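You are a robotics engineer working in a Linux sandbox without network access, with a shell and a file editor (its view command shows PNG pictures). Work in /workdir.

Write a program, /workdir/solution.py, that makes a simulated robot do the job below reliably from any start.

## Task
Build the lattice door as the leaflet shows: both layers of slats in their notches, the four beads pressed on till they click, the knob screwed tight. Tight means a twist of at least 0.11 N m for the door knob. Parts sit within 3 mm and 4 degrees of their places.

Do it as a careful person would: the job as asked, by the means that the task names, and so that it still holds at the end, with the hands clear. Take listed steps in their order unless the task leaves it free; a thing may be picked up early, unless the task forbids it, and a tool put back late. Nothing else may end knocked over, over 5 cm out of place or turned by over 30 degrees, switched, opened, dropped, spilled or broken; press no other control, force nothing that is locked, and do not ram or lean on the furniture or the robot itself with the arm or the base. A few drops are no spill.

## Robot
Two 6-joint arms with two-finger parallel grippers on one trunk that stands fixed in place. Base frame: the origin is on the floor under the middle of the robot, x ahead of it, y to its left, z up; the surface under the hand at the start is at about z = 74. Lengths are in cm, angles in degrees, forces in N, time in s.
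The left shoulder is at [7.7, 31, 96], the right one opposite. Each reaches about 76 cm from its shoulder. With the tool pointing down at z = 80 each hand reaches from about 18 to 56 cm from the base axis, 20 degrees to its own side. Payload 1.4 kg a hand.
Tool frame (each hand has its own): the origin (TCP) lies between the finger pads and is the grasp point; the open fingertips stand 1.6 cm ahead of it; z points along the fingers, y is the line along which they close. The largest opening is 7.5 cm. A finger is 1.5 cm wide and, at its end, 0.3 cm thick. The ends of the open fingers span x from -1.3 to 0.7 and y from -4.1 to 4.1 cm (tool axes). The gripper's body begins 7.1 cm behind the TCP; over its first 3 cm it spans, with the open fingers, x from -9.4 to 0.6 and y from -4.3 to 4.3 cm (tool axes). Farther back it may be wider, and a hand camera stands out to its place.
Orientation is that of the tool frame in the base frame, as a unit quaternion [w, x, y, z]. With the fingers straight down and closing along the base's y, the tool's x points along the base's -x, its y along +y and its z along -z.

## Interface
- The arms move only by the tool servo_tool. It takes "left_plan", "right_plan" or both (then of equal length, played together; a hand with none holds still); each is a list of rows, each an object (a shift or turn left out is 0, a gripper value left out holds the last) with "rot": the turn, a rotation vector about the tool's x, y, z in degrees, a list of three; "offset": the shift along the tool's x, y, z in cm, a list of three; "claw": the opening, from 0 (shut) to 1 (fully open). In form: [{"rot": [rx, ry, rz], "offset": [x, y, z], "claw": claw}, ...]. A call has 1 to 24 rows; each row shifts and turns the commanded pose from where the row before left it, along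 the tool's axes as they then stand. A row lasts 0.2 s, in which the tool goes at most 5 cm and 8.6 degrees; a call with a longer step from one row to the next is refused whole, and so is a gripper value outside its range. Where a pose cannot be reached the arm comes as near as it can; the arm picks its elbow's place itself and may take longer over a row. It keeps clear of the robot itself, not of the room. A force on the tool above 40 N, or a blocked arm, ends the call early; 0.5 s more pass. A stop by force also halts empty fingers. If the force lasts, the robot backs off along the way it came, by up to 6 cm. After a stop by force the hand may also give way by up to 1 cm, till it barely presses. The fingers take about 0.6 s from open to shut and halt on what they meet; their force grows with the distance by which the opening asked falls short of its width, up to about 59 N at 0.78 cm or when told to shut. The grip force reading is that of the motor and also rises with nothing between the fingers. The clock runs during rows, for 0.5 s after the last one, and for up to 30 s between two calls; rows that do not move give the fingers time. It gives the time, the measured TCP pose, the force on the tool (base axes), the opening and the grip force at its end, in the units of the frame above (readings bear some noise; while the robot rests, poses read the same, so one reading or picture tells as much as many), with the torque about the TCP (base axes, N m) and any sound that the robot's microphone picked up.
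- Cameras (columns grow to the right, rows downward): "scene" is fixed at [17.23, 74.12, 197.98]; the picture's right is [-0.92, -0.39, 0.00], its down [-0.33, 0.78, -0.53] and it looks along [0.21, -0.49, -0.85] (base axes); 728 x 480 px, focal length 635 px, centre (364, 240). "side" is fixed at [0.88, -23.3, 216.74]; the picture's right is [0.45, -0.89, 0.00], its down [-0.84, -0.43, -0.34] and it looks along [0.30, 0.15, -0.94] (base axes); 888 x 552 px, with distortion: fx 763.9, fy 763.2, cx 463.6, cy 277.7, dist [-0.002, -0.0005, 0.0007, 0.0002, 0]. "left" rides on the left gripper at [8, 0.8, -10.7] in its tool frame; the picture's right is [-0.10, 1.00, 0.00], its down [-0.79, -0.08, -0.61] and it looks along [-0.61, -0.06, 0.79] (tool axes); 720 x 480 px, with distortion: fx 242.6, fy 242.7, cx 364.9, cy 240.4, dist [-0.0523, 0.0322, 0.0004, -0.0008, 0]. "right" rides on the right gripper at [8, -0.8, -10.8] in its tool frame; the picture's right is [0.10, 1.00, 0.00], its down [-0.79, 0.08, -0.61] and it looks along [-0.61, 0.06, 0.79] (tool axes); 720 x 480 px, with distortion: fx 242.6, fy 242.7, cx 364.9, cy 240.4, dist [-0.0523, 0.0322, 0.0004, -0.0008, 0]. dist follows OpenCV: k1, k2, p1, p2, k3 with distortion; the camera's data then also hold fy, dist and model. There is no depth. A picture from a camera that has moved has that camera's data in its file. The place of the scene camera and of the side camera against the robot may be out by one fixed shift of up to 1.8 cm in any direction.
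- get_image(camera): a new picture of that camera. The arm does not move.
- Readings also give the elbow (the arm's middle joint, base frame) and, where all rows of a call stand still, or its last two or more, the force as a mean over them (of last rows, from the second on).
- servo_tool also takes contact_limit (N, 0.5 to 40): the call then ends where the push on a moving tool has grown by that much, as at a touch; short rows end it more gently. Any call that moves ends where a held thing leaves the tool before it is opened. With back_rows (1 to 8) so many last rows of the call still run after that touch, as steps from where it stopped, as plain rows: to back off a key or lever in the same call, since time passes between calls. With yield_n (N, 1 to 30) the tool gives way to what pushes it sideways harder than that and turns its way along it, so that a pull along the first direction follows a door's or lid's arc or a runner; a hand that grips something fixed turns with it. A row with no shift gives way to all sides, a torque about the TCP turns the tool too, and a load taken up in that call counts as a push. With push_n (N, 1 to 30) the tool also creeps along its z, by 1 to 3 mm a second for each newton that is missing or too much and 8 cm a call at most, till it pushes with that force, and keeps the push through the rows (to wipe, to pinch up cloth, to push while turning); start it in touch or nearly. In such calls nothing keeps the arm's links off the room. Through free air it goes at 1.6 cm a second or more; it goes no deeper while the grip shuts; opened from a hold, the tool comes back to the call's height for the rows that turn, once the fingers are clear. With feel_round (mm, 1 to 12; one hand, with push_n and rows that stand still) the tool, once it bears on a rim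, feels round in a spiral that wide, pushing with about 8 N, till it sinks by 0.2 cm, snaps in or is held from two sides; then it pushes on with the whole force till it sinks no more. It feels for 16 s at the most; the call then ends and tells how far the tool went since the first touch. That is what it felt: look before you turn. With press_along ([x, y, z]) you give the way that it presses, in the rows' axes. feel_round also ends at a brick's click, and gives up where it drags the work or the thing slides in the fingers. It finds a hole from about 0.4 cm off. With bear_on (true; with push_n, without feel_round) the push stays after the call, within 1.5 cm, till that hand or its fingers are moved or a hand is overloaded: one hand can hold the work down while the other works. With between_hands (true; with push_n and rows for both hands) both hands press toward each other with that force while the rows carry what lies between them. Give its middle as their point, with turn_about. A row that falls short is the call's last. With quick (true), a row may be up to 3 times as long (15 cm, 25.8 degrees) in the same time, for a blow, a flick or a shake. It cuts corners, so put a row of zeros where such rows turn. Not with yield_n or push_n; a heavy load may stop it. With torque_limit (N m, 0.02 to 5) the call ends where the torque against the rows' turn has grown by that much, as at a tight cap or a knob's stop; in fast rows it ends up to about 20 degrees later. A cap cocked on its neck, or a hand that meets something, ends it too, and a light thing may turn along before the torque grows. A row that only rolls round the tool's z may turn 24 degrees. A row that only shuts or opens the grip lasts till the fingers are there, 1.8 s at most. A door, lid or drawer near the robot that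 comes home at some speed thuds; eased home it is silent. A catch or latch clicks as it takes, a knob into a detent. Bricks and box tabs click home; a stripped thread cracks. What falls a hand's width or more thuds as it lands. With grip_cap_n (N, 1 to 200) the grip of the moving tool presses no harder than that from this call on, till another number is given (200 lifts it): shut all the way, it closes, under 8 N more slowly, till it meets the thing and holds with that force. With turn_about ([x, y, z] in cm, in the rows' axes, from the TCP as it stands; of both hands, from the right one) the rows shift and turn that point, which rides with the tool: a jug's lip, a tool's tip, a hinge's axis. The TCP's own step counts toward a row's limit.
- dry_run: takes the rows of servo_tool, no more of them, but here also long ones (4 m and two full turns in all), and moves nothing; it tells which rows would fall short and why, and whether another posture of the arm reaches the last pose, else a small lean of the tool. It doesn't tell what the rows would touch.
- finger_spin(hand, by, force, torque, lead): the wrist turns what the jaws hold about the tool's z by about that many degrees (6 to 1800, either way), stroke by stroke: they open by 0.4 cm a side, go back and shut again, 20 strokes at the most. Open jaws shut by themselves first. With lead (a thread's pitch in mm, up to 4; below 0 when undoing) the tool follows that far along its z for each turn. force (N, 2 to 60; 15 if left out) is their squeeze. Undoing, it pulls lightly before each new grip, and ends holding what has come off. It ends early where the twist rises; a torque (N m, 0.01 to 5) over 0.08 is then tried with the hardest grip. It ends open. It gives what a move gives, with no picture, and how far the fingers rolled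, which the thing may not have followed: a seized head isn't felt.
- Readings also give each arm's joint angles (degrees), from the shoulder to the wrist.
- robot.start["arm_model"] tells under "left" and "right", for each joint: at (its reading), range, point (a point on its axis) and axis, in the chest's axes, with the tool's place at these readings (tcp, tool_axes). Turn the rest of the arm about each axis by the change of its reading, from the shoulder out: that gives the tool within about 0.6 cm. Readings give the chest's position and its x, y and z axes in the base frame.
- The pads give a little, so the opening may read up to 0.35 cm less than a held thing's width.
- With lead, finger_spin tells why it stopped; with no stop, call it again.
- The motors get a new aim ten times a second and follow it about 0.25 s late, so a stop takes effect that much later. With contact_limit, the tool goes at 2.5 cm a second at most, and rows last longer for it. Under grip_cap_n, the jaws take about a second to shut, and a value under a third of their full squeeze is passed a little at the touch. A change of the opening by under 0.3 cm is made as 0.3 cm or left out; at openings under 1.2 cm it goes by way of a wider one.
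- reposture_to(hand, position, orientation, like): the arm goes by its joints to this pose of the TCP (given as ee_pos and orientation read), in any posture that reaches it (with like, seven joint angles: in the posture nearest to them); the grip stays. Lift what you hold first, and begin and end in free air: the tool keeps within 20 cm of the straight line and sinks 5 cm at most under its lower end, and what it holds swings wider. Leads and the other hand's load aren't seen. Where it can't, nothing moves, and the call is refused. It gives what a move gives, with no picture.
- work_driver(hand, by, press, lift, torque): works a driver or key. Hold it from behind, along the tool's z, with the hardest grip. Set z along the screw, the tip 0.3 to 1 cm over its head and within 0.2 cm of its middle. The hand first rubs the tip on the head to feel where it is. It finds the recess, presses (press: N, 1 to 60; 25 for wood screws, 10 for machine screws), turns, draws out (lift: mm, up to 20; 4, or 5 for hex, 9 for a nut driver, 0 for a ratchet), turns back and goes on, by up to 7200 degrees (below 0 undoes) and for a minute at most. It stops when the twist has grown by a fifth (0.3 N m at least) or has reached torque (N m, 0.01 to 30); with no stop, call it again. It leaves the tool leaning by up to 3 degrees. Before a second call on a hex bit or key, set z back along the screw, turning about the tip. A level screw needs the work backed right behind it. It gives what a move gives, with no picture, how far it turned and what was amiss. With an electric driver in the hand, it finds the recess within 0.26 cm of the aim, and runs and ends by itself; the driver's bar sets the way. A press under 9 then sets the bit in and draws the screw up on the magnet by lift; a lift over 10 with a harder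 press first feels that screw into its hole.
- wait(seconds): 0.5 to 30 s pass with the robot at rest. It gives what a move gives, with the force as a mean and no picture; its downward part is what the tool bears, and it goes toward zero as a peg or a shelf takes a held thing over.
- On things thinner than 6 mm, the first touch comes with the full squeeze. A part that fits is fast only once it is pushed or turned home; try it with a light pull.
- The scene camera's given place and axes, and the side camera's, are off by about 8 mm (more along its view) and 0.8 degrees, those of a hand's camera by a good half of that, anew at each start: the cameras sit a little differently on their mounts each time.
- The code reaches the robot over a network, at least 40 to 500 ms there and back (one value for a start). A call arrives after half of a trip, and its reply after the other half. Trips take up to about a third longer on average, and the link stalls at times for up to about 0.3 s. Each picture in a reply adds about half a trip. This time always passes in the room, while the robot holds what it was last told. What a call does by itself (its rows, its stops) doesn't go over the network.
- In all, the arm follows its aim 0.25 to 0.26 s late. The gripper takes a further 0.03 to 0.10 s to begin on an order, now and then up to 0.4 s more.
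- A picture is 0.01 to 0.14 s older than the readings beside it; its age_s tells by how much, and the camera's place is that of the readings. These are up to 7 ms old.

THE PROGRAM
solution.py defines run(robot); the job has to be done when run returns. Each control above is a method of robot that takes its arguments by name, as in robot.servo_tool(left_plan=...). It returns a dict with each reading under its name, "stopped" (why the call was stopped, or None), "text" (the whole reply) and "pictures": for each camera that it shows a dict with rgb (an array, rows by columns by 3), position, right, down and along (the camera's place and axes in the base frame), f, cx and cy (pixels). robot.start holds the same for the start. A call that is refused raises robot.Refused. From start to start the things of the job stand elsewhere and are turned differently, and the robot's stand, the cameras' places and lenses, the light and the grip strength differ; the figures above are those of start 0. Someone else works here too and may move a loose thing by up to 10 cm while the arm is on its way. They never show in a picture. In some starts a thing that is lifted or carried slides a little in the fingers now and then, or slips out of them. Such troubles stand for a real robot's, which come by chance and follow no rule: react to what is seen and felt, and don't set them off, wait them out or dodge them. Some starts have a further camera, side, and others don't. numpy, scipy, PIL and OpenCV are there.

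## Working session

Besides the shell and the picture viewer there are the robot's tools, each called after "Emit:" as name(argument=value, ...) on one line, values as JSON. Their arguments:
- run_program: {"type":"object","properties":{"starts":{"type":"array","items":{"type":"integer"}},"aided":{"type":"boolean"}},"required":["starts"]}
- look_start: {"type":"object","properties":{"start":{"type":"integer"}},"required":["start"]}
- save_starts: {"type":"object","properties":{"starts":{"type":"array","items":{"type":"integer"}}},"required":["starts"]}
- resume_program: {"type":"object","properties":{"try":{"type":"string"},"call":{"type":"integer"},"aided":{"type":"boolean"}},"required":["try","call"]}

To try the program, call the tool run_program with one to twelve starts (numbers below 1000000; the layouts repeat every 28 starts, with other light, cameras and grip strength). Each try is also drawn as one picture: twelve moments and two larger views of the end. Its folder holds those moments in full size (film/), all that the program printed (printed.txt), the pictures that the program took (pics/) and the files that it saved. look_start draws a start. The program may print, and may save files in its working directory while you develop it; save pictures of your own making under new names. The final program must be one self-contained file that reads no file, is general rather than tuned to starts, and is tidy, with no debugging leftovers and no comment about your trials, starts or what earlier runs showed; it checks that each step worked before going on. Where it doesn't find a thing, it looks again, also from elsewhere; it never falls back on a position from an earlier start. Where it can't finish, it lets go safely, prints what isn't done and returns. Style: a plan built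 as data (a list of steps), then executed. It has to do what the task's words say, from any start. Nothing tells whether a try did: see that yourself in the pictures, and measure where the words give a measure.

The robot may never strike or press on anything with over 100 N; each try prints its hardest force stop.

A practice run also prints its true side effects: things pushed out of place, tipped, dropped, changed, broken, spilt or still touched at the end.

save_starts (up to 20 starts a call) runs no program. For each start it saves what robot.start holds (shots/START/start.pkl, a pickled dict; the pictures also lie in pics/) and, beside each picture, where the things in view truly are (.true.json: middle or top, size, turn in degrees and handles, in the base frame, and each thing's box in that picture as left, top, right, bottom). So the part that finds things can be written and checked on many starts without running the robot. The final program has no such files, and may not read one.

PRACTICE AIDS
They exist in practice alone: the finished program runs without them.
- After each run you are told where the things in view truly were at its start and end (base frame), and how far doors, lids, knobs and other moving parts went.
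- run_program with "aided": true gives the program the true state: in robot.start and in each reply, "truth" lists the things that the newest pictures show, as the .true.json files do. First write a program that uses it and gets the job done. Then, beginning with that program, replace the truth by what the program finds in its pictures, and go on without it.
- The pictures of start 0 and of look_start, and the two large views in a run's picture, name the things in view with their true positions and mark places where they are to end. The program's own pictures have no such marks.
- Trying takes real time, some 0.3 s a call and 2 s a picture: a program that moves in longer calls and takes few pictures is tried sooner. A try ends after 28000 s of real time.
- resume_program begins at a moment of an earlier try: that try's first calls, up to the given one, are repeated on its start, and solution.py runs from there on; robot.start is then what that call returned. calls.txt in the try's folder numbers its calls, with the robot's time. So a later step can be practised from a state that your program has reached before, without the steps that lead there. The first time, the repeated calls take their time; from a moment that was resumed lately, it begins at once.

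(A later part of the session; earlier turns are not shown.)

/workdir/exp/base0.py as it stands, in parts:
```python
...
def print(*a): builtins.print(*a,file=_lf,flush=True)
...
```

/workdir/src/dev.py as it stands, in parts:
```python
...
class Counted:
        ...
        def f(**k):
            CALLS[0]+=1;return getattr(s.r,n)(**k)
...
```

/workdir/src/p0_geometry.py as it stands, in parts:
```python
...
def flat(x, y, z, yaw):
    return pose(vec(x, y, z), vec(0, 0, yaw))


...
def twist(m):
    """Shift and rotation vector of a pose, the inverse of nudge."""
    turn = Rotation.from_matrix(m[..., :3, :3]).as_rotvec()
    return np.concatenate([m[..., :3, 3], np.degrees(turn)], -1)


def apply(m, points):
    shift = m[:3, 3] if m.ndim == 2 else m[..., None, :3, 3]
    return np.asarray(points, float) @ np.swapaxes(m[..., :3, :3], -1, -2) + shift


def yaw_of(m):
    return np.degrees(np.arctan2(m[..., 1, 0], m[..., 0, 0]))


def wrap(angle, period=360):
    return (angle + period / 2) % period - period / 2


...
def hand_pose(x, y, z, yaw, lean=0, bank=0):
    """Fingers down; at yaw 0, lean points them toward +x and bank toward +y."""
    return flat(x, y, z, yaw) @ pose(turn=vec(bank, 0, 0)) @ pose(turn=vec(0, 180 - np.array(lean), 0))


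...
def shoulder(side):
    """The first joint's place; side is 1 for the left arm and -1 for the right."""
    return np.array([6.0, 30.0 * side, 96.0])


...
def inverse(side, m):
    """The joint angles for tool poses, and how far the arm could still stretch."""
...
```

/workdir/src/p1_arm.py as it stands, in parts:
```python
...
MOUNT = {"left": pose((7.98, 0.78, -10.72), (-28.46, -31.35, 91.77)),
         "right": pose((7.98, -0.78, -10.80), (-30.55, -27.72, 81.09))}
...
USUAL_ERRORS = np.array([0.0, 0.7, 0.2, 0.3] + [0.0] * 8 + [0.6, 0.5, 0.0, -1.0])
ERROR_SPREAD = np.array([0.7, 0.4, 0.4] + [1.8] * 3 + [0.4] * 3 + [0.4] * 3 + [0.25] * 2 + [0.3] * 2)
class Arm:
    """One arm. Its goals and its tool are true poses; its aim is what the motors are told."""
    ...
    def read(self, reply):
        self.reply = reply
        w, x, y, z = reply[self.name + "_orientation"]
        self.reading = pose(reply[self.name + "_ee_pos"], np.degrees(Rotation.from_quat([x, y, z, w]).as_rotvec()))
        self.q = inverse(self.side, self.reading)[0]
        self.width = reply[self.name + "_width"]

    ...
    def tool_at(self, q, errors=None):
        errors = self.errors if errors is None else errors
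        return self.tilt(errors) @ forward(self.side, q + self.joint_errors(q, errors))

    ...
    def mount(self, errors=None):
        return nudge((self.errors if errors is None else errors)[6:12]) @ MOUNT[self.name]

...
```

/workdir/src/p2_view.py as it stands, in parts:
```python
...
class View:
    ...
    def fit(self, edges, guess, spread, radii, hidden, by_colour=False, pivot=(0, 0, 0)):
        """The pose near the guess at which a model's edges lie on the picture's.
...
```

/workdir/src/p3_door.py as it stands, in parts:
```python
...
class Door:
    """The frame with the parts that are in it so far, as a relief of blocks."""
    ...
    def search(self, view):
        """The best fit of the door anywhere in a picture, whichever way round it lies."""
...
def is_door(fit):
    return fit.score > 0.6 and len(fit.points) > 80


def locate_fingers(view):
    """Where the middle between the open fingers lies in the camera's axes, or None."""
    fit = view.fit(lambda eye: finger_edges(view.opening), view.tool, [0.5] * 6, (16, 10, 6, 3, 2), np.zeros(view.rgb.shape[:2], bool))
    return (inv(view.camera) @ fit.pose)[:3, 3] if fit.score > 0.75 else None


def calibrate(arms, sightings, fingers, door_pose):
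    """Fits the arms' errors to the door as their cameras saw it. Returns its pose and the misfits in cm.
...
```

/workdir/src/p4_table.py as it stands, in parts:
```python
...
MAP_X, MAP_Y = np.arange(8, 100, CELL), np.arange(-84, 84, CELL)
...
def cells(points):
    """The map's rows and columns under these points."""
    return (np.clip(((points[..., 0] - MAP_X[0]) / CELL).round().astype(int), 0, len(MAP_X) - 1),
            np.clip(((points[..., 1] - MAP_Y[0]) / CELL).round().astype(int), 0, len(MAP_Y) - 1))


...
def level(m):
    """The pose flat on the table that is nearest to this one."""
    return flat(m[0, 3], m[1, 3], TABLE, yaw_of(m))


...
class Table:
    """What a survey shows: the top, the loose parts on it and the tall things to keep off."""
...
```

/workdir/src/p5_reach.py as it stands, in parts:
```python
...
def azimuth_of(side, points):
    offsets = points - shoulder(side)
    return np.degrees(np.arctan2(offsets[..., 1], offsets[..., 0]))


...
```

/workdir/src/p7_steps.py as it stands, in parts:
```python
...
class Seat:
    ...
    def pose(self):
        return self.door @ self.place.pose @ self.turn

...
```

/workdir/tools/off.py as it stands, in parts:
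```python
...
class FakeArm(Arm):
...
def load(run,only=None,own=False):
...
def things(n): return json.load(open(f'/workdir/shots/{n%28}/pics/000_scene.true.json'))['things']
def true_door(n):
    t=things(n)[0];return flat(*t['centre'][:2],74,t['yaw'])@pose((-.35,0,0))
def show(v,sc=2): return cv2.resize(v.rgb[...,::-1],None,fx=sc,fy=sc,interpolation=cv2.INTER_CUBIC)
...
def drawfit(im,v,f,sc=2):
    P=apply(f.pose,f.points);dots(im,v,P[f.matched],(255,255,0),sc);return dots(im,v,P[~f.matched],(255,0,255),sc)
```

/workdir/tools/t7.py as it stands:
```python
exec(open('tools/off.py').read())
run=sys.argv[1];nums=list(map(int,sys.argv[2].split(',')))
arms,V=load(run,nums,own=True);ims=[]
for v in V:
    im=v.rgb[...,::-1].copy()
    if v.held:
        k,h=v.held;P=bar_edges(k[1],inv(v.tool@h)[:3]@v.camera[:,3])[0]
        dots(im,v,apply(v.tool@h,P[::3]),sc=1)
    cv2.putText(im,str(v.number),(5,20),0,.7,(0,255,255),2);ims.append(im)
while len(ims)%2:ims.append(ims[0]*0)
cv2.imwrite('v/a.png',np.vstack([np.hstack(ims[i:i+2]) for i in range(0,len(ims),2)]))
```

```bash
cd /workdir; cat > tools/t10.py <<'E'
exec(open('tools/off.py').read())
C=pickle.load(open('v/cal.pkl','rb'))
for n in C:
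    arms,V=load(f'runs/010_start{n}')
    for a,e in zip(arms,C[n][0]):a.errors=e
    door=Door();door.pose=C[n][1]
    tr=trace
    def trace(*a):
        if a[0]=='knob fit':tr(*a)
    t0=time.time();T=Table(V[:6]+V[12:18],door);trace=tr
    k=[p for p in T.parts if p.kind in KNOBS];t=things(n)[-1]
    print(n,len(T.parts),[(p.kind.name,p.pose[:2,3],round(float(yaw_of(p.pose)))) for p in k],t['centre'],int(wrap(t['yaw']+180)),'%.1fs'%(time.time()-t0), 'edge',MAP_X[T.top[:,cells(door.pose[:3,3])[1]].argmax()],'door',door.pose[:2,3])
    pickle.dump(dict(door=door.pose,errors=[a.errors for a in arms],table={k:v for k,v in T.__dict__.items() if k!='parts'},parts=[(tuple(p.kind),p.pose) for p in T.parts]),open(f'v/table{n}.pkl','wb'))
E
python3 tools/t10.py
```

```text
knob fit lying knob [ -0.17  -0.09 112.38] contrast 1.68 [1888, 2147, 2403, 2403, 2404, 2148, 2140]
0 15 [('lying knob', array([35.86,  0.85]), 112)] [36.7, 0.7, 75.2] 112 2.6s edge 29.25 door [54.93 -5.07]
knob fit lying knob [ -0.37  -0.03 184.61] contrast 1.62 [1399, 1743, 1742, 1913, 1913, 1912, 1742]
5 15 [('lying knob', array([33.43, 34.79]), -175)] [32.0, 35.6, 75.2] -173 2.9s edge 25.5 door [ 50.8  -16.71]
knob fit lying knob [ -0.36   0.07 280.33] contrast 1.58 [718, 1563, 1407, 1399, 1409, 1561, 1564]
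6 15 [('lying knob', array([45.6 ,  9.86]), -80)] [46.2, 9.8, 75.2] -80 2.9s edge 29.5 door [ 53.41 -10.26]
knob fit lying knob [-0.19 -0.03 65.27] contrast 1.65 [1281, 2039, 2040, 2037, 1767, 1765, 1766]
12 15 [('lying knob', array([29.56,  8.04]), 65)] [29.1, 8.1, 75.2] 66 2.8s edge 26.25 door [ 47.59 -13.02]
knob fit lying knob [ 0.02 -0.06  0.34] contrast 1.66 [1685, 2650, 2650, 2311, 2313, 2313, 2649]
15 15 [('lying knob', array([20.97, 43.26]), 0)] [21.8, 43.4, 75.2] -1 2.6s edge 15.25 door [33.7   0.59]
knob fit lying knob [ -0.42  -0.34 293.61] contrast 1.64 [387, 916, 853, 854, 853, 918, 917]
22 15 [('lying knob', array([42.15, 53.84]), -66)] [41.5, 53.9, 75.2] -67 2.9s edge 25.75 door [41.98  0.53]
knob fit lying knob [ -0.26  -0.04 316.35] contrast 1.66 [751, 1475, 1310, 1305, 1311, 1476, 1475]
25 15 [('lying knob', array([33.  , 34.26]), -44)] [34.0, 33.3, 75.2] -44 2.8s edge 29.5 door [56.5   8.16]
knob fit lying knob [ -0.29  -0.22 369.88] contrast 1.53 [988, 1025, 1026, 1000, 1001, 1000, 1026]
26 15 [('lying knob', array([35.4 , 49.95]), 10)] [35.9, 49.4, 75.2] 9 2.8s edge 30.0 door [56.05 -4.61]
knob fit lying knob [ -0.26  -0.1  136.47] contrast 1.66 [1137, 1496, 1687, 1690, 1689, 1494, 1495]
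27 15 [('lying knob', array([29.88, 25.64]), 136)] [29.8, 26.1, 75.2] 138 2.8s edge 20.5 door [36.14 -3.77]
knob fit lying knob [ -0.35  -0.16 138.38] contrast 1.61 [765, 1161, 1277, 1280, 1276, 1163, 1162]
7 15 [('lying knob', array([33.36, 49.62]), 138)] [33.1, 49.9, 75.2] 138 2.9s edge 25.5 door [52.38 -6.23]
knob fit lying knob [ -0.37  -0.24 -67.49] contrast 1.64 [509, 1092, 971, 970, 969, 1092, 1091]
10 15 [('lying knob', array([36.03, 47.43]), -67)] [36.5, 47.8, 75.2] -66 2.6s edge 20.0 door [40.94 -3.68]
knob fit lying knob [ -0.13  -0.07 232.97] contrast 1.71 [1232, 1753, 1749, 1753, 2009, 2008, 2009]
3 15 [('lying knob', array([27.54, 39.32]), -127)] [27.8, 39.0, 75.2] -127 3.1s edge 19.25 door [45.03  3.16]
```

Emit:
run_program(starts=[11], aided=true)

```text
start 11: the program ran to its end; ended at 59 s after 38 calls; force stops 0; side effects: none; picture: runs/018_start11/film.png
truly, at the start (base frame, cm): door frame middle [39.3, -6.1, 75.8], turned -90.0 degrees; long slat middle [44.7, 14.5, 74.4], turned -3.0 degrees; medium slat middle [41.0, 19.0, 74.4], turned 0.0 degrees; medium slat middle [46.1, 23.3, 74.4], turned -6.0 degrees; short slat middle [41.2, 28.5, 74.4], turned 7.0 degrees; short slat middle [47.2, 47.7, 74.4], turned 138.0 degrees; long slat middle [43.7, -24.5, 74.4], turned 0.0 degrees; medium slat middle [38.3, -28.9, 74.4], turned -5.0 degrees; medium slat middle [34.3, -35.7, 74.4], turned -3.0 degrees; short slat middle [56.9, -37.2, 74.4], turned -69.0 degrees; short slat middle [44.4, -59.5, 74.4], turned 177.0 degrees; long bead middle [43.0, 33.0, 74.5], turned 0.0 degrees; short bead middle [50.4, 38.3, 74.5], turned -94.0 degrees; long bead middle [40.6, -42.3, 74.5], turned -4.0 degrees; short bead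 middle [45.8, -47.8, 74.5], turned -90.0 degrees; door knob middle [34.1, 45.9, 75.2], turned -40.0 degrees
truly, at the end (base frame, cm): door frame middle [39.3, -6.1, 75.8], turned -90.0 degrees; long slat middle [44.7, 14.5, 74.4], turned -3.0 degrees; medium slat middle [41.0, 19.0, 74.4], turned 0.0 degrees; medium slat middle [46.1, 23.3, 74.4], turned -6.0 degrees; short slat middle [41.2, 28.5, 74.4], turned 7.0 degrees; short slat middle [47.2, 47.7, 74.4], turned 138.0 degrees; long slat middle [43.7, -24.5, 74.4], turned 0.0 degrees; medium slat middle [38.3, -28.9, 74.4], turned -5.0 degrees; medium slat middle [34.3, -35.7, 74.4], turned -3.0 degrees; short slat middle [56.9, -37.2, 74.4], turned -69.0 degrees; short slat middle [44.4, -59.5, 74.4], turned 177.0 degrees; long bead middle [43.0, 33.0, 74.5], turned 0.0 degrees; short bead middle [50.4, 38.3, 74.5], turned -94.0 degrees; long bead middle [40.6, -42.3, 74.5], turned -4.0 degrees; short bead middle [45.8, -47.8, 74.5], turned -90.0 degrees; door knob middle [34.1, 45.9, 75.2], turned -40.0 degrees
on.py", line 1462, in run
    bench.get_bearings()
    ~~~~~~~~~~~~~~~~~~^^
  File "solution.py", line 1177, in get_bearings
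    sight(view, fit)
    ~~~~~^^^^^^^^^^^
  File "solution.py", line 1171, in sight
    raise Trouble("the door frame has moved")
<run_path>.Trouble: the door frame has moved
```

```bash
cd /workdir; sed -n '/^door \[/,$p' runs/018_start11/log.txt | cut -c1-200
```

```text
(no output)
```

```bash
cd /workdir; grep -v lag runs/018_start11/log.txt | cut -c1-200 | head -40; cat > tools/t11.py <<'E'
exec(open('tools/off.py').read())
arms,V=load(sys.argv[1]);n=int(sys.argv[1].split('start')[1])
ims=[]
for v in V[3:6]+V[15:18]:
    D=Door();f=D.search(v);print(v.number,'%.2f'%f.score,len(f.points),f.pose[:3,3],'%.1f'%yaw_of(f.pose),[round(float(D.fit(v,f.pose@flat(0,0,0,t)).score),2) for t in(0,90,180,270)], locate_fingers(v))
    ims.append(cv2.resize(drawfit(show(v),v,f),(720,480),interpolation=cv2.INTER_AREA))
cv2.imwrite('v/a.png',np.vstack([np.hstack(ims[i:i+2]) for i in range(0,len(ims),2)]))
E
python3 tools/t11.py runs/018_start11
```

```text
view 1 left
view 2 left
view 3 left
view 4 left
view 5 left
view 6 left
door search 0.90 778 [39.65 -8.06 74.37] 89.85
sight 0.90 778 misfit 0.00 0.00
view 7 left
sight 0.85 747 misfit 0.11 0.11
view 8 left
sight 0.83 706 misfit 0.12 0.14
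view 9 left
sight 0.85 700 misfit 0.12 0.17
view 10 left
sight 0.78 705 misfit 0.11 0.19
view 11 left
sight 0.85 740 misfit 0.11 0.18
view 12 left
sight 0.85 353 misfit 0.11 0.20
sight 0.84 479 misfit 0.11 0.21
sight 0.92 440 misfit 0.11 0.20
sight 0.86 548 misfit 0.12 0.21
view 13 right
view 14 right
view 15 right
view 16 right
view 17 right
view 18 right
door search 0.89 856 [37.86 -8.96 72.56] 87.60
sight 0.89 856 misfit 0.11 0.21
Traceback (most recent call last):
  File "solution.py", line 1462, in run
    bench.get_bearings()
    ~~~~~~~~~~~~~~~~~~^^
  File "solution.py", line 1177, in get_bearings
    sight(view, fit)
    ~~~~~^^^^^^^^^^^
  File "solution.py", line 1171, in sight
    raise Trouble("the door frame has moved")
4 0.85 483 [39.45 -7.58 75.03] 0.1 [0.86, 0.91, 0.85, 0.91] [-0.09 -0.7  13.81]
5 0.76 649 [38.78 -7.98 74.29] 0.3 [0.77, 0.83, 0.77, 0.83] [-0.09 -0.69 13.8 ]
6 0.82 773 [39.65 -8.06 74.37] -0.1 [0.82, 0.9, 0.83, 0.9] [-0.11 -0.7  13.8 ]
16 0.77 726 [37.94 -7.18 72.16] -2.5 [0.77, 0.83, 0.77, 0.83] [-0.13 -0.76 13.97]
17 0.80 858 [37.86 -8.96 72.56] -2.6 [0.81, 0.89, 0.81, 0.89] [-0.14 -0.76 13.97]
18 0.79 524 [37.42 -7.82 72.51] -2.1 [0.81, 0.89, 0.81, 0.89] [-0.13 -0.77 13.97]
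```

```bash
cd /workdir; cat > tools/t12.py <<'E'
exec(open('tools/off.py').read())
arms,V=load(sys.argv[1]);n=int(sys.argv[1].split('start')[1])
D=Door();S=[];F=[]
for a,vs in zip(arms,(V[:12],V[12:24])):
    F+=[(a,x) for x in map(locate_fingers,vs[:6]) if x is not None]
    f,v=max(((D.search(v),v) for v in vs[3:6]),key=lambda p:p[0].matched.sum())
    f=max((D.fit(v,f.pose@flat(0,0,0,t)) for t in(0,90)),key=lambda f:f.score)
    if D.pose is None:D.pose=level(f.pose)
    for w,f in [(v,f)]+[(w,None) for w in vs[6:]+vs[2:6] if w is not v]:
        f=f or D.fit(w,D.pose)
        if not is_door(f):continue
        S.append((a,w.q,inv(w.camera)@f.pose));D.pose,m=calibrate(arms,S,F,D.pose)
        print(w.number,'%.2f'%m.max(),D.pose[:2,3],'%.1f'%yaw_of(D.pose),a.errors)
print(arms[0].errors)
print(true_door(n)[:2,3],yaw_of(true_door(n)))
C=pickle.load(open('v/cal.pkl','rb'));E=np.array([C[n][0] for n in C]).reshape(-1,16);print(E.mean(0),E.std(0),abs(E-USUAL_ERRORS).max(0),sep='\n')
E
python3 tools/t12.py runs/018_start11
```

```text
6 0.00 [38.1  -5.51] 89.7 [ 0.01  0.82  0.32  3.04  1.08 -0.64 -0.13  0.07 -0.62 -0.08  0.08  0.03  0.61  0.5   0.07 -0.97]
7 0.11 [38.12 -5.61] 89.6 [ 0.02  0.87  0.38  2.86  1.13 -0.54 -0.13  0.07 -0.62 -0.02  0.27  0.03  0.62  0.56  0.19 -1.11]
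8 0.14 [38.16 -5.5 ] 90.1 [ 0.01  0.9   0.36  3.02  1.31 -0.16 -0.13  0.07 -0.62 -0.08  0.17  0.01  0.61  0.59  0.16 -1.08]
9 0.17 [38.24 -5.54] 90.5 [ 0.01  0.91  0.41  2.82  1.37  0.19 -0.12  0.07 -0.61 -0.2   0.34 -0.03  0.63  0.51  0.13 -1.12]
10 0.19 [38.27 -5.54] 90.7 [ 0.01  0.91  0.43  2.74  1.48  0.41 -0.11  0.08 -0.61 -0.15  0.5  -0.06  0.61  0.55  0.14 -1.14]
11 0.18 [38.31 -5.5 ] 90.9 [ 0.01  0.91  0.44  2.73  1.58  0.53 -0.11  0.08 -0.61 -0.14  0.53 -0.08  0.61  0.5   0.11 -1.11]
12 0.20 [38.3  -5.51] 90.9 [ 0.01  0.92  0.44  2.71  1.56  0.53 -0.11  0.08 -0.61 -0.15  0.53 -0.09  0.64  0.5   0.12 -1.12]
3 0.21 [38.35 -5.58] 90.8 [ 0.02  0.89  0.29  2.7   1.55  0.49 -0.11  0.08 -0.61 -0.15  0.57 -0.09  0.59  0.47  0.23 -1.05]
4 0.20 [38.36 -5.63] 90.9 [ 0.03  0.9   0.15  2.72  1.44  0.58 -0.11  0.08 -0.61 -0.17  0.55 -0.11  0.74  0.45  0.36 -1.06]
5 0.21 [38.37 -5.61] 90.9 [ 0.03  0.92  0.13  2.75  1.51  0.6  -0.11  0.08 -0.62 -0.14  0.51 -0.1   0.78  0.46  0.33 -1.06]
17 0.21 [39.36 -4.72] 92.5 [ 3.07  0.29  0.06 -3.29  0.59 -1.71 -0.05  0.14 -0.71  0.05 -0.45 -0.1   0.6   0.5   0.09 -1.22]
15 0.21 [39.78 -4.35] 93.2 [ 2.98  0.34  0.   -4.    0.68 -2.42 -0.05  0.15 -0.71  0.33 -0.16 -0.16  0.57  0.49  0.09 -1.01]
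16 0.21 [39.79 -4.33] 93.2 [ 3.01  0.33 -0.02 -3.97  0.73 -2.43 -0.05  0.14 -0.71  0.29 -0.18 -0.15  0.55  0.49  0.09 -1.01]
18 0.21 [39.8 -4.3] 93.2 [ 3.08  0.33 -0.05 -3.99  0.68 -2.4  -0.05  0.14 -0.72  0.31 -0.14 -0.13  0.59  0.54  0.03 -0.99]
[-2.25  0.98  0.07  2.74  1.55  0.59 -0.11  0.08 -0.62 -0.12  0.53 -0.12  0.78  0.46  0.35 -1.05]
[39.3  -5.75] -89.99999999999999
[ 0.03  0.78  0.17  0.43  0.14 -0.03 -0.01 -0.    0.05 -0.08 -0.07 -0.07  0.58  0.5   0.02 -1.03]
[0.8  0.14 0.2  1.45 1.24 1.71 0.35 0.3  0.4  0.3  0.24 0.1  0.13 0.06 0.14 0.15]
[2.01 0.34 0.39 2.77 3.12 4.75 0.87 0.76 0.85 0.68 0.65 0.24 0.33 0.12 0.25 0.41]
```

```bash
cd /workdir; cat > tools/t13.py <<'E'
exec(open('tools/off.py').read())
class R:pass
for s in range(28):
    r=R();r.start=pickle.load(open(f'shots/{s}/start.pkl','rb'));o=[]
    for h in('left','right'):
        a=Arm(r,h);p=r.start['pictures'][h];C=np.eye(4);C[:3]=np.c_[p['right'],p['down'],p['along'],p['position']]
        U_,_,Vt=np.linalg.svd(C[:3,:3]);C[:3,:3]=U_@Vt
        o+=[twist(inv(a.reading)@C@inv(MOUNT[h])),round(p['f'],1)]
    if s%3==2 or s==0:print(s,*o,r.start['chest position'],np.array(r.start['arm_model']['left']['joints'][0]['point'] if 'joints' in r.start['arm_model']['left'] else 0))
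E
python3 tools/t13.py; python3 tools/t7.py runs/018_start11 6,17
```

```text
0 [ 0.12  0.02  0.05 -0.07 -0.05  0.07] 242.6 [-0.02  0.01  0.   -0.04  0.03  0.08] 242.6 [-0.0, 0.0, 96.02] 0
2 [-0.05 -0.02  0.02  0.11  0.07 -0.07] 242.6 [ 0.03 -0.01  0.01  0.11  0.09 -0.1 ] 242.6 [0.01, -0.0, 96.01] 0
5 [-0.01  0.06 -0.03 -0.01 -0.02 -0.05] 242.6 [-0.03  0.01  0.   -0.02 -0.05  0.  ] 242.6 [-0.01, -0.01, 96.0] 0
8 [-0.05  0.07 -0.03 -0.06  0.06  0.01] 242.6 [-0.01  0.02  0.01 -0.07 -0.01 -0.12] 242.6 [-0.01, -0.0, 96.01] 0
11 [ 0.09  0.02  0.01  0.07 -0.   -0.08] 242.6 [ 0.03 -0.01 -0.01  0.03 -0.01 -0.07] 242.6 [-0.01, 0.01, 95.98] 0
14 [-0.06 -0.01 -0.01  0.03 -0.09 -0.01] 242.6 [-0.02 -0.02 -0.02 -0.01 -0.05 -0.01] 242.6 [0.0, -0.01, 96.0] 0
17 [-0.05 -0.06 -0.04  0.   -0.04 -0.  ] 242.6 [-0.01  0.01  0.02  0.04  0.01 -0.03] 242.6 [-0.0, 0.0, 96.01] 0
20 [ 0.06 -0.07  0.   -0.08 -0.04  0.07] 242.6 [-0.01  0.   -0.01  0.01 -0.07  0.09] 242.6 [0.01, -0.0, 96.02] 0
23 [ 0.01 -0.06 -0.02 -0.   -0.08 -0.02] 242.6 [-0.03 -0.02  0.    0.09 -0.06  0.05] 242.6 [-0.01, -0.0, 96.01] 0
26 [ 0.08  0.01  0.01 -0.05 -0.06 -0.1 ] 242.6 [ 0.04  0.03  0.01 -0.06  0.01 -0.  ] 242.6 [-0.0, 0.01, 96.0] 0
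```

View /workdir/runs/018_start11/film.png

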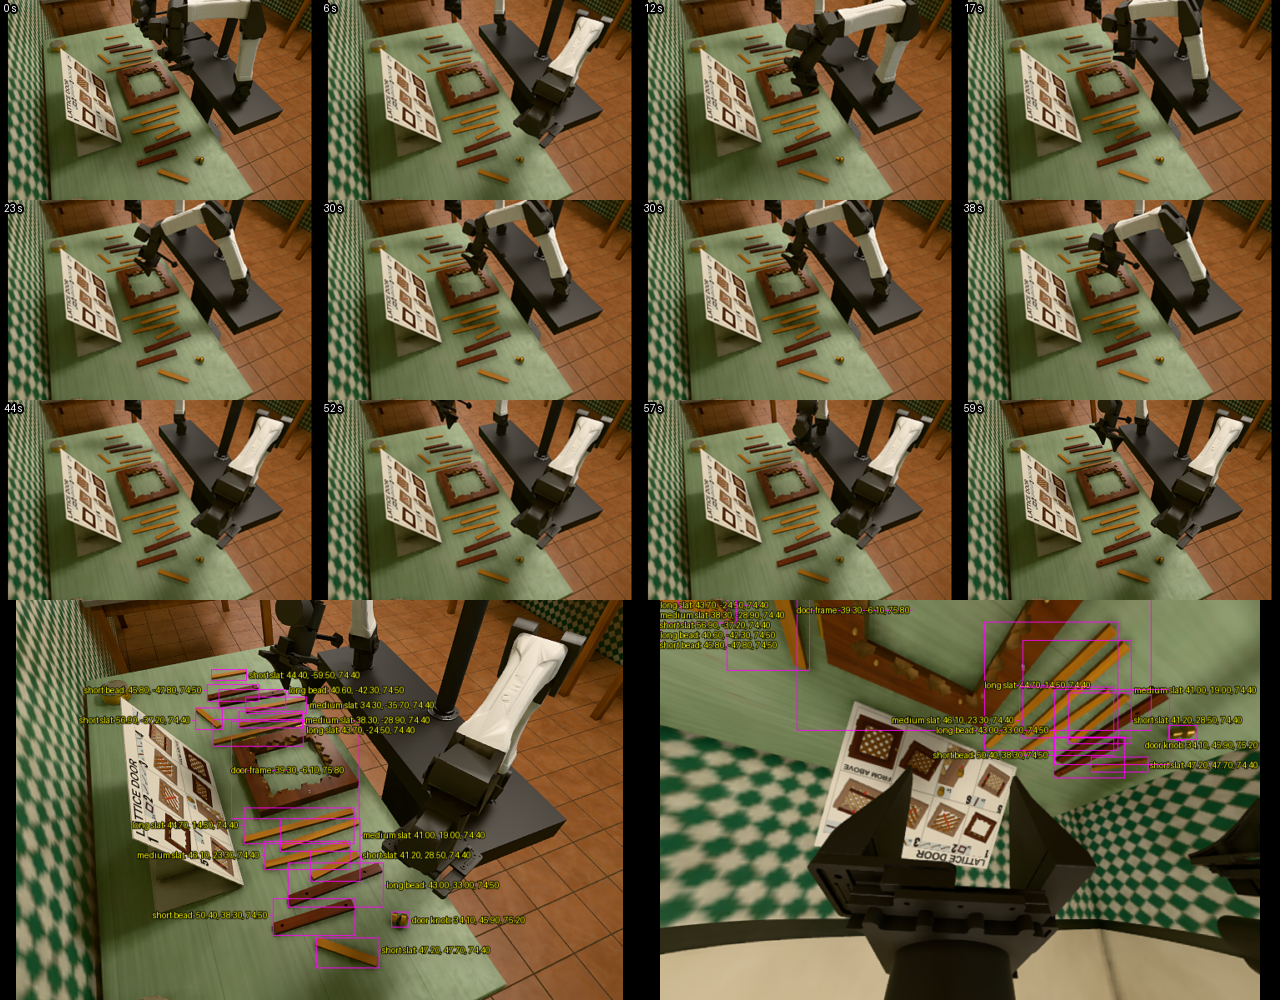

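```bash
cd /workdir; cat > tools/t14.py <<'E'
exec(open('tools/off.py').read())
arms,V=load(sys.argv[1])
for v in V:
    if v.truth:
        f=[t for t in v.truth if t['name']=='door frame']
        if f:print(v.number,f[0]['centre'],f[0]['yaw'],end='; ')
E
python3 tools/t14.py runs/018_start11; tail -5 runs/018_start11/printed.txt | cut -c1-200; grep lag runs/018_start11/log.txt | cut -c1-110 | tail -8
```

```text
1 [39.3, -6.1, 75.8] -90.0; 2 [39.3, -6.1, 75.8] -90.0; 3 [39.3, -6.1, 75.8] -90.0; 4 [39.3, -6.1, 75.8] -90.0; 5 [39.3, -6.1, 75.8] -90.0; 6 [39.3, -6.1, 75.8] -90.0; 7 [39.3, -6.1, 75.8] -90.0; 8 [39.3, -6.1, 75.8] -90.0; 9 [39.3, -6.1, 75.8] -90.0; 10 [39.3, -6.1, 75.8] -90.0; 11 [39.3, -6.1, 75.8] -90.0; 12 [39.3, -6.1, 75.8] -90.0; 13 [39.3, -6.1, 75.8] -90.0; 14 [39.3, -6.1, 75.8] -90.0; 15 [39.3, -6.1, 75.8] -90.0; 16 [39.3, -6.1, 75.8] -90.0; 17 [39.3, -6.1, 75.8] -90.0; 18 [39.3, -6.1, 75.8] -90.0;     ~~~~~^^^^^^^^^^^
  File "solution.py", line 1171, in sight
    raise Trouble("the door frame has moved")
<run_path>.Trouble: the door frame has moved

left t 40 at [31.64  1.83 84.2 ] lag [ 0.07 -0.06  0.22] [ 0.13 -0.57 -0.07] w 7.50 
left t 44 at [28.07 45.01 95.03] lag [0.07 0.01 0.04] [ 0.15 -0.04 -0.19] w 7.50 
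right t 46 at [ 28.01 -44.97  94.92] lag [ 0.01  0.03 -0.08] [-0.11  0.38  0.14] w 7.50 
right t 48 at [ 41.81 -49.96 102.05] lag [-0.19  0.04  0.05] [-0.12  0.09  0.14] w 7.50 
right t 52 at [ 42.18 -23.96 102.03] lag [0.18 0.04 0.02] [-0.09  0.18 -0.22] w 7.50 
right t 54 at [ 28.03 -22.06  94.89] lag [ 0.04 -0.06 -0.11] [ 0.18 -0.25 -0.06] w 7.50 
right t 57 at [27.99 -4.03 95.14] lag [-0.01 -0.03  0.14] [-0.17 -0.37  0.18] w 7.50 
right t 59 at [ 37.93  -3.93 100.85] lag [-0.07  0.07 -0.15] [-0.21  0.33  0.29] w 7.50 
```

```bash
cd /workdir; cat > tools/t15.py <<'E'
exec(open('tools/off.py').read())
def solo(run,n):
    arms,V=load(run);out=[]
    for a,vs in zip(arms,(V[:12],V[12:24])):
        D=Door();S=[];F=[(a,x) for x in map(locate_fingers,vs[:6]) if x is not None]
        f,v=max(((D.search(v),v) for v in vs[4:6]),key=lambda p:p[0].matched.sum())
        T=true_door(n);g=f.pose@flat(0,0,0,90*round(wrap(yaw_of(T)-yaw_of(f.pose))/90));f=D.fit(v,g);D.pose=level(f.pose)
        for w,f in [(v,f)]+[(w,None) for w in vs[6:]+vs[2:6] if w is not v]:
            f=f or D.fit(w,D.pose)
            if not is_door(f) or len(f.points)<200:continue
            S.append((a,w.q,inv(w.camera)@f.pose));D.pose,m=calibrate([a],S,F,D.pose)
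        p,t=D.pose[:3,3],T[:3,3];sh=shoulder(a.side)
        out+=[np.array([azimuth_of(a.side,p)-azimuth_of(a.side,t),norm((p-sh)[:2])-norm((t-sh)[:2]),wrap(yaw_of(D.pose)-yaw_of(T))]),a.errors[3:6]]
    print(n,*out)
solo('runs/018_start11',11)
for n in(0,5,6,12,15,22,25,26,27,7,10,3):solo(f'runs/010_start{n}',n)
E
python3 tools/t15.py
```

```text
11 [-0.7  -0.74  0.91] [2.75 1.51 0.6 ] [-2.02  1.38 -0.04] [-4.09  0.85 -2.32]
0 [-0.98 -0.99 -0.03] [3.17 0.49 2.  ] [-0.46 -0.45 -0.54] [ 1.24  1.57 -1.23]
5 [1.32 0.87 0.8 ] [-2.08  1.82  2.3 ] [-0.36 -0.31 -0.59] [0.68 1.18 0.47]
6 [-0.18 -0.5  -0.02] [ 1.78  0.73 -0.08] [ 0.13 -0.67 -0.37] [ 1.66 -0.2  -1.71]
12 [ 0.33  0.48 -0.37] [-1.27  0.04  0.43] [-0.55  0.45 -0.54] [-1.38 -0.35 -4.79]
15 [-0.69 -0.3  -0.35] [1.5  0.39 2.56] [ 1.36 -0.29  0.31] [ 1.09 -1.95 -0.93]
22 [0.25 0.57 0.14] [-1.13  0.02  1.28] [0.26 0.26 0.31] [-0.28 -1.26 -0.04]
25 [-0.46 -0.73 -0.31] [ 2.17  0.35 -0.3 ] [0.56 1.1  0.36] [-2.27 -3.11  0.15]
26 [ 0.18 -0.38  0.53] [ 1.32  0.65 -2.51] [-0.16  0.15 -0.1 ] [0.03 0.27 0.14]
27 [-0.11  0.13  0.33] [-0.28 -0.54 -0.85] [-0.19 -0.71 -0.33] [ 0.9   1.8  -1.66]
7 [-0.67  0.28 -0.91] [-0.09 -1.9  -0.38] [-0.62 -0.07 -1.33] [0.11 1.61 2.92]
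10 [-0.47 -0.5   0.25] [1.62 0.3  0.88] [ 1.45 -0.94 -0.03] [ 2.8  -0.43  2.47]
3 [ 0.62 -0.16  1.3 ] [0.55 2.01 2.04] [-0.49  0.56  0.19] [-1.29 -0.14 -0.55]
```

```bash
cd /workdir; cat > tools/t16.py <<'E'
exec(open('tools/off.py').read())
import os
def gather(run,n):
    arms,V=load(run);out=[]
    for a,vs in zip(arms,(V[:12],V[12:24])):
        D=Door();S=[];F=[(a,x) for x in map(locate_fingers,vs[:6]) if x is not None]
        f,v=max(((D.search(v),v) for v in vs[4:6]),key=lambda p:p[0].matched.sum())
        T=true_door(n);g=f.pose@flat(0,0,0,90*round(wrap(yaw_of(T)-yaw_of(f.pose))/90));f=D.fit(v,g);D.pose=level(f.pose)
        for w,f in [(v,f)]+[(w,None) for w in vs[6:]+vs[2:6] if w is not v]:
            f=f or D.fit(w,D.pose)
            if not is_door(f) or len(f.points)<200:continue
            S.append((a,w.q,inv(w.camera)@f.pose));D.pose,m=calibrate([a],S,F,D.pose)
        out.append((n,a.name,np.array([s[1] for s in S]),np.array([s[2] for s in S]),np.median([f[1] for f in F],0),T,a.errors))
    return out
if not os.path.exists('v/sg.pkl'):
    G=gather('runs/018_start11',11)
    for n in(0,5,6,12,15,22,25,26,27,7,10,3):G+=gather(f'runs/010_start{n}',n)
    pickle.dump(G,open('v/sg.pkl','wb'))
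G=pickle.load(open('v/sg.pkl','rb'))
def fit(g,kap,spread=ERROR_SPREAD):
    n,h,q,seen,tip,T,e0=g;a=FakeArm(h)
    def tool(e):
        t=a.tool_at(q,e);e2=e.copy();e2[3:6]=USUAL_ERRORS[3:6]+kap*(e[3:6]-USUAL_ERRORS[3:6]);t[:,:3,3]=a.tool_at(q,e2)[:,:3,3];return t
    def mis(e):return twist(inv(T)@tool(e)@a.mount(e)@seen)
    r=least_squares(lambda e:np.r_[(mis(e)/([.12]*3+[.25]*3)).ravel(),apply(a.mount(e),tip)/.04,(e-USUAL_ERRORS)/spread],e0,max_nfev=20)
    return r.cost,r.x,mis(r.x)
if __name__=='__main__':
  for kap in(0,.15,.3,.5,1):
    R=[fit(g,kap) for g in G];E=np.array([r[1] for r in R]);M=np.vstack([r[2] for r in R])
    print(kap,'cost %.0f'%sum(r[0] for r in R),'rms',M.std(0),'\n  mean',E.mean(0),'\n  std ',E.std(0))
E
python3 tools/t16.py
```

```text
0 cost 840 rms [0.15 0.13 0.14 0.17 0.19 0.21] 
  mean [-0.09  0.86  0.    0.35  0.19 -0.17 -0.02  0.   -0.01 -0.06 -0.02 -0.03  0.63  0.48  0.02 -1.08] 
  std  [0.55 0.29 0.4  1.58 1.21 1.73 0.33 0.28 0.42 0.29 0.27 0.08 0.13 0.09 0.2  0.3 ]
0.15 cost 799 rms [0.15 0.13 0.13 0.17 0.18 0.2 ] 
  mean [-0.08  0.86 -0.    0.35  0.21 -0.18 -0.02  0.01 -0.01 -0.05 -0.01 -0.03  0.63  0.48  0.02 -1.07] 
  std  [0.56 0.36 0.24 1.66 1.24 1.74 0.33 0.28 0.42 0.3  0.28 0.07 0.13 0.09 0.19 0.26]
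0.3 cost 778 rms [0.15 0.13 0.12 0.17 0.18 0.2 ] 
  mean [-0.07  0.87 -0.01  0.35  0.22 -0.18 -0.02  0.01 -0.01 -0.05 -0.01 -0.04  0.63  0.48  0.02 -1.07] 
  std  [0.57 0.44 0.2  1.71 1.26 1.73 0.33 0.28 0.42 0.32 0.27 0.07 0.13 0.09 0.18 0.24]
0.5 cost 785 rms [0.15 0.14 0.11 0.18 0.18 0.2 ] 
  mean [-0.05  0.88 -0.03  0.36  0.24 -0.18 -0.02  0.01 -0.01 -0.04 -0.01 -0.05  0.63  0.48  0.02 -1.06] 
  std  [0.59 0.56 0.35 1.68 1.28 1.72 0.33 0.28 0.42 0.34 0.26 0.09 0.13 0.09 0.17 0.21]
1 cost 952 rms [0.15 0.15 0.1  0.25 0.22 0.2 ] 
  mean [ 0.    0.9  -0.06  0.37  0.25 -0.16 -0.02  0.01 -0.01 -0.04 -0.02 -0.08  0.63  0.48  0.02 -1.03] 
  std  [0.64 0.77 0.58 1.3  1.23 1.65 0.33 0.28 0.42 0.37 0.46 0.15 0.14 0.11 0.16 0.2 ]
```

```bash
cd /workdir; cat > tools/t17.py <<'E'
__name__='x';exec(open('tools/t16.py').read())
sp=ERROR_SPREAD.copy();sp[:3]=3;sp[3:6]=5
for kap in(0,.3,.6,1):
    R=[fit(g,kap,sp) for g in G];E=np.array([r[1] for r in R]);M=np.vstack([r[2] for r in R])
    print(kap,'cost %.0f'%sum(r[0] for r in R),'rms',M.std(0),'\n  std ',E.std(0))
    A=np.c_[E[:,3:6],np.ones(len(E))];B=np.linalg.lstsq(A,E[:,:3],rcond=None)[0];print('  coef',B.T.ravel(),'res',(E[:,:3]-A@B).std(0))
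print(np.c_[[g[0] for g in G],E[:,:6]][:12])
q=np.vstack([g[2] for g in G]);print(M.mean(0));
for k in range(10):print(k,np.mean([r[2][k] for r in R if len(r[2])>9],0),np.std([r[2][k] for r in R if len(r[2])>9],0))
E
python3 tools/t17.py
```

```text
0 cost 777 rms [0.15 0.13 0.14 0.17 0.19 0.2 ] 
  std  [0.56 0.4  0.45 1.56 1.22 1.81 0.33 0.28 0.42 0.29 0.28 0.01 0.13 0.08 0.19 0.35]
  coef [-0.34  0.09  0.01  0.02  0.18  0.06 -0.08  0.85  0.25 -0.11  0.05 -0.1 ] res [0.18 0.23 0.15]
0.3 cost 706 rms [0.14 0.13 0.12 0.17 0.18 0.2 ] 
  std  [0.58 0.66 0.27 1.76 1.29 1.81 0.33 0.28 0.42 0.32 0.28 0.06 0.13 0.08 0.2  0.31]
  coef [-0.31  0.18 -0.01  0.01  0.34  0.06 -0.08  0.8  -0.07 -0.11  0.06 -0.  ] res [0.18 0.23 0.16]
0.6 cost 680 rms [0.14 0.13 0.11 0.17 0.17 0.19] 
  std  [0.61 1.02 0.79 1.93 1.3  1.78 0.33 0.28 0.42 0.35 0.27 0.09 0.14 0.08 0.21 0.28]
  coef [-0.29  0.28 -0.03  0.01  0.51  0.05 -0.07  0.74 -0.37 -0.12  0.07  0.07] res [0.18 0.24 0.17]
1 cost 740 rms [0.14 0.13 0.12 0.19 0.18 0.19] 
  std  [0.65 1.53 1.53 1.98 1.27 1.71 0.33 0.28 0.42 0.37 0.3  0.12 0.17 0.09 0.22 0.27]
  coef [-0.28  0.41 -0.06  0.03  0.76  0.04 -0.07  0.66 -0.73 -0.14  0.07  0.14] res [0.17 0.26 0.22]
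[[11.   -0.42  2.95 -2.07  3.21  1.86 -0.51]
 [11.    1.23 -3.14  3.25 -4.54  0.32 -1.23]
 [ 0.   -1.02  3.5  -3.21  4.05  0.69  1.23]
 [ 0.    0.45  1.82 -1.36  1.5   1.61 -1.37]
 [ 5.    1.32 -1.01  1.32 -1.89  1.69  2.69]
 [ 5.    0.36  1.69 -0.33  0.8   1.24  0.25]
 [ 6.   -0.17  2.33 -2.05  2.4   0.78 -0.22]
 [ 6.   -0.12  2.62 -1.79  2.1  -0.11 -2.31]
 [12.    0.33  0.05  0.69 -1.14 -0.08  0.98]
 [12.    0.56 -0.27  1.18 -1.59 -0.45 -4.87]
 [15.   -0.57  1.44 -0.6   1.62  0.5   2.45]
 [15.   -1.12  1.48 -0.27  1.07 -1.79 -1.73]]
[ 0.   -0.   -0.    0.01 -0.    0.  ]
0 [ 0.02 -0.01 -0.03  0.   -0.03 -0.02] [0.1  0.1  0.07 0.16 0.14 0.22]
1 [ 0.03  0.01  0.02  0.03  0.   -0.04] [0.08 0.06 0.03 0.14 0.16 0.17]
2 [-0.03 -0.01  0.02  0.05 -0.03  0.1 ] [0.13 0.1  0.09 0.17 0.19 0.16]
3 [ 0.04 -0.02  0.02  0.04  0.03 -0.11] [0.08 0.09 0.06 0.16 0.19 0.15]
4 [ 0.03 -0.01 -0.02  0.05  0.01 -0.08] [0.09 0.08 0.07 0.18 0.14 0.21]
5 [-0.   -0.01  0.03  0.04 -0.06  0.08] [0.09 0.1  0.04 0.19 0.15 0.18]
6 [ 0.03 -0.02 -0.03  0.07  0.   -0.05] [0.08 0.09 0.1  0.08 0.1  0.17]
7 [-0.02  0.06  0.02  0.01 -0.   -0.01] [0.24 0.18 0.15 0.14 0.18 0.15]
8 [-0.02 -0.04  0.02 -0.11  0.05  0.03] [0.07 0.22 0.19 0.24 0.34 0.18]
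9 [-0.04 -0.03 -0.06 -0.03 -0.02  0.04] [0.15 0.14 0.07 0.11 0.09 0.16]
```

```bash
cd /workdir; cat > tools/t18.py <<'E'
__name__='x';exec(open('tools/t16.py').read())
def fit2(g,ref,sp,ssp):
    n,h,q,seen,tip,T,e0=g;a=FakeArm(h);q0=inverse(a.side,hand_pose(ref[0],ref[1]*a.side,ref[2],ref[3]*a.side))[0]
    def tool(e):
        return pose(e[16:]+a.tool_at(q0,USUAL_ERRORS)[:3,3]-a.tool_at(q0,np.r_[e[:6],USUAL_ERRORS[6:]])[:3,3])@a.tool_at(q,e[:16])
    def mis(e):return twist(inv(T)@tool(e)@a.mount(e)@seen)
    r=least_squares(lambda e:np.r_[(mis(e)/([.12]*3+[.25]*3)).ravel(),apply(a.mount(e),tip)/.04,(e[:16]-USUAL_ERRORS)/sp,e[16:]/ssp],np.r_[e0,0,0,0],max_nfev=20)
    return r.cost,r.x,mis(r.x)
sp=ERROR_SPREAD.copy();sp[3:6]=2.5;sp[:3]=.4
for ref in((38,30,90,0),(38,20,90,0),(38,38,90,0),(38,30,90,30)):
    R=[fit2(g,ref,sp,.3) for g in G];E=np.array([r[1] for r in R]);M=np.vstack([r[2] for r in R]);sd=np.array([1 if g[1]=='left' else -1 for g in G])
    print(ref,'cost %.0f'%sum(r[0] for r in R),'rms',M.std(0),'\n  mean',E.mean(0),'\n  std ',E.std(0))
    Y=np.c_[E[:,:3],E[:,16],E[:,17]*sd,E[:,18]]
    A=np.c_[E[:,3:6],np.ones(len(E))];B=np.linalg.lstsq(A,Y,rcond=None)[0];print('  coef',B[:3].T.ravel(),'res',(Y-A@B).std(0))
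E
python3 tools/t18.py
```

```text
(38, 30, 90, 0) cost 325 rms [0.07 0.08 0.06 0.13 0.13 0.12] 
  mean [ 0.15  0.83  0.18  0.22  0.21 -0.   -0.02  0.01 -0.01 -0.05 -0.06 -0.07  0.67  0.49  0.02 -1.01  0.16  0.03  0.03] 
  std  [0.44 0.16 0.13 1.84 1.23 1.8  0.34 0.28 0.43 0.29 0.26 0.07 0.1  0.06 0.15 0.15 0.14 0.09 0.08]
  coef [-0.01  0.26  0.    0.03 -0.   -0.02  0.03  0.02 -0.01 -0.   -0.03  0.    0.01  0.02 -0.01  0.    0.01  0.01] res [0.3  0.15 0.11 0.14 0.07 0.08]
(38, 20, 90, 0) cost 329 rms [0.07 0.08 0.06 0.13 0.13 0.12] 
  mean [ 0.16  0.83  0.18  0.22  0.21  0.   -0.02  0.01 -0.01 -0.05 -0.06 -0.07  0.67  0.49  0.02 -1.    0.16  0.06  0.02] 
  std  [0.44 0.16 0.13 1.85 1.23 1.8  0.34 0.28 0.43 0.28 0.26 0.07 0.1  0.06 0.15 0.15 0.1  0.22 0.08]
  coef [-0.01  0.25  0.    0.02 -0.   -0.02  0.03  0.02 -0.01  0.02  0.    0.    0.12  0.01 -0.01  0.   -0.01  0.01] res [0.31 0.15 0.11 0.1  0.07 0.07]
(38, 38, 90, 0) cost 330 rms [0.07 0.08 0.06 0.13 0.13 0.12] 
  mean [ 0.14  0.83  0.18  0.22  0.22 -0.01 -0.02  0.01 -0.01 -0.05 -0.06 -0.07  0.66  0.49  0.02 -1.01  0.17 -0.    0.03] 
  std  [0.43 0.16 0.12 1.82 1.23 1.8  0.34 0.28 0.43 0.29 0.26 0.06 0.1  0.06 0.15 0.15 0.17 0.17 0.08]
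  coef [-0.01  0.27 -0.    0.04 -0.   -0.02  0.03  0.01 -0.01  0.01 -0.04  0.   -0.08  0.01 -0.01  0.    0.02  0.01] res [0.28 0.15 0.11 0.17 0.06 0.08]
(38, 30, 90, 30) cost 325 rms [0.07 0.08 0.06 0.13 0.13 0.12] 
  mean [ 0.15  0.83  0.18  0.22  0.22 -0.02 -0.02  0.01 -0.01 -0.05 -0.06 -0.07  0.67  0.49  0.02 -1.01  0.16  0.02  0.02] 
  std  [0.44 0.16 0.13 1.84 1.23 1.79 0.34 0.28 0.43 0.29 0.26 0.07 0.1  0.06 0.15 0.15 0.15 0.09 0.08]
  coef [-0.01  0.27 -0.01  0.03 -0.01 -0.02  0.03  0.01 -0.    0.   -0.04  0.04 -0.02  0.02  0.   -0.   -0.02  0.01] res [0.3  0.15 0.11 0.13 0.07 0.08]
```

```bash
cd /workdir; cat > tools/t19.py <<'E'
__name__='x';exec(open('tools/t16.py').read())
US=USUAL_ERRORS.copy();US[[1,3,12]]=.83,.2,.67
def fit2(g,ref,sp,ssp,c):
    n,h,q,seen,tip,T,e0=g;a=FakeArm(h);q0=inverse(a.side,hand_pose(ref[0],ref[1]*a.side,ref[2],0))[0]
    def tool(e):
        e=e.copy();e[0]+=c*e[4]
        return pose(e[16:]+(.16,0,0)+a.tool_at(q0,US)[:3,3]-a.tool_at(q0,np.r_[e[:6],US[6:]])[:3,3])@a.tool_at(q,e[:16])
    def mis(e):return twist(inv(T)@tool(e)@a.mount(e)@seen)
    r=least_squares(lambda e:np.r_[(mis(e)/([.08]*3+[.15]*3)).ravel(),apply(a.mount(e),tip)/.04,(e[:16]-US)/sp,e[16:]/ssp],np.r_[e0,0,0,0],max_nfev=20)
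    return r.cost,r.x,mis(r.x)
sp=ERROR_SPREAD.copy();sp[3:6]=2.2;sp[:3]=.3
for ref,ssp,c in(((38,29,90),.15,0),((38,29,90),.15,.3),((38,29,90),.001,.3),((32,29,90),.15,.3),((44,29,90),.15,.3),((38,29,90),.15,.45)):
    R=[fit2(g,ref,sp,ssp,c) for g in G];E=np.array([r[1] for r in R]);M=np.vstack([r[2] for r in R]);sd=np.array([1 if g[1]=='left' else -1 for g in G])
    print(ref,ssp,c,'cost %.0f'%sum(r[0] for r in R),'rms',M.std(0),'\n  mean',E.mean(0),'\n  std ',E.std(0))
E
python3 tools/t19.py
```

```text
(38, 29, 90) 0.15 0 cost 668 rms [0.06 0.07 0.06 0.13 0.13 0.12] 
  mean [ 0.17  0.91  0.15  0.19  0.2   0.01 -0.    0.01 -0.02 -0.05 -0.07 -0.1   0.71  0.48  0.02 -1.03  0.01  0.03  0.09] 
  std  [0.46 0.17 0.14 1.86 1.24 1.79 0.34 0.28 0.42 0.32 0.27 0.1  0.14 0.09 0.17 0.17 0.13 0.09 0.08]
(38, 29, 90) 0.15 0.3 cost 645 rms [0.06 0.07 0.06 0.13 0.13 0.12] 
  mean [ 0.12  0.91  0.15  0.19  0.21  0.02 -0.    0.01 -0.02 -0.05 -0.07 -0.1   0.71  0.48  0.02 -1.03  0.01  0.03  0.09] 
  std  [0.3  0.17 0.14 1.86 1.25 1.8  0.34 0.28 0.42 0.32 0.27 0.1  0.14 0.09 0.17 0.17 0.12 0.09 0.08]
(38, 29, 90) 0.001 0.3 cost 773 rms [0.07 0.08 0.06 0.14 0.14 0.13] 
  mean [ 0.14  0.93  0.17  0.28  0.17  0.13  0.    0.02 -0.03 -0.07 -0.08 -0.05  0.7   0.5   0.01 -1.14 -0.    0.    0.  ] 
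  std  [0.19 0.19 0.27 1.9  1.23 1.82 0.34 0.28 0.43 0.32 0.27 0.21 0.15 0.1  0.16 0.13 0.   0.   0.  ]
(32, 29, 90) 0.15 0.3 cost 651 rms [0.06 0.07 0.06 0.13 0.13 0.12] 
  mean [ 0.12  0.89  0.16  0.2   0.2   0.02 -0.    0.01 -0.02 -0.05 -0.07 -0.1   0.71  0.48  0.02 -1.02  0.01  0.03  0.1 ] 
  std  [0.3  0.17 0.15 1.86 1.25 1.8  0.34 0.28 0.42 0.32 0.27 0.1  0.14 0.09 0.17 0.18 0.12 0.12 0.08]
(44, 29, 90) 0.15 0.3 cost 643 rms [0.06 0.07 0.06 0.13 0.13 0.12] 
  mean [ 0.12  0.92  0.15  0.18  0.21  0.01 -0.    0.01 -0.02 -0.05 -0.07 -0.1   0.72  0.48  0.02 -1.03  0.01  0.03  0.08] 
  std  [0.3  0.16 0.14 1.86 1.25 1.8  0.33 0.28 0.42 0.32 0.27 0.1  0.14 0.09 0.17 0.17 0.13 0.08 0.08]
(38, 29, 90) 0.15 0.45 cost 647 rms [0.06 0.07 0.06 0.13 0.13 0.12] 
  mean [ 0.09  0.91  0.16  0.19  0.21  0.02 -0.    0.01 -0.02 -0.05 -0.07 -0.11  0.71  0.48  0.02 -1.03  0.01  0.02  0.09] 
  std  [0.32 0.17 0.14 1.86 1.24 1.8  0.34 0.28 0.42 0.32 0.27 0.1  0.14 0.09 0.16 0.17 0.12 0.09 0.08]
```

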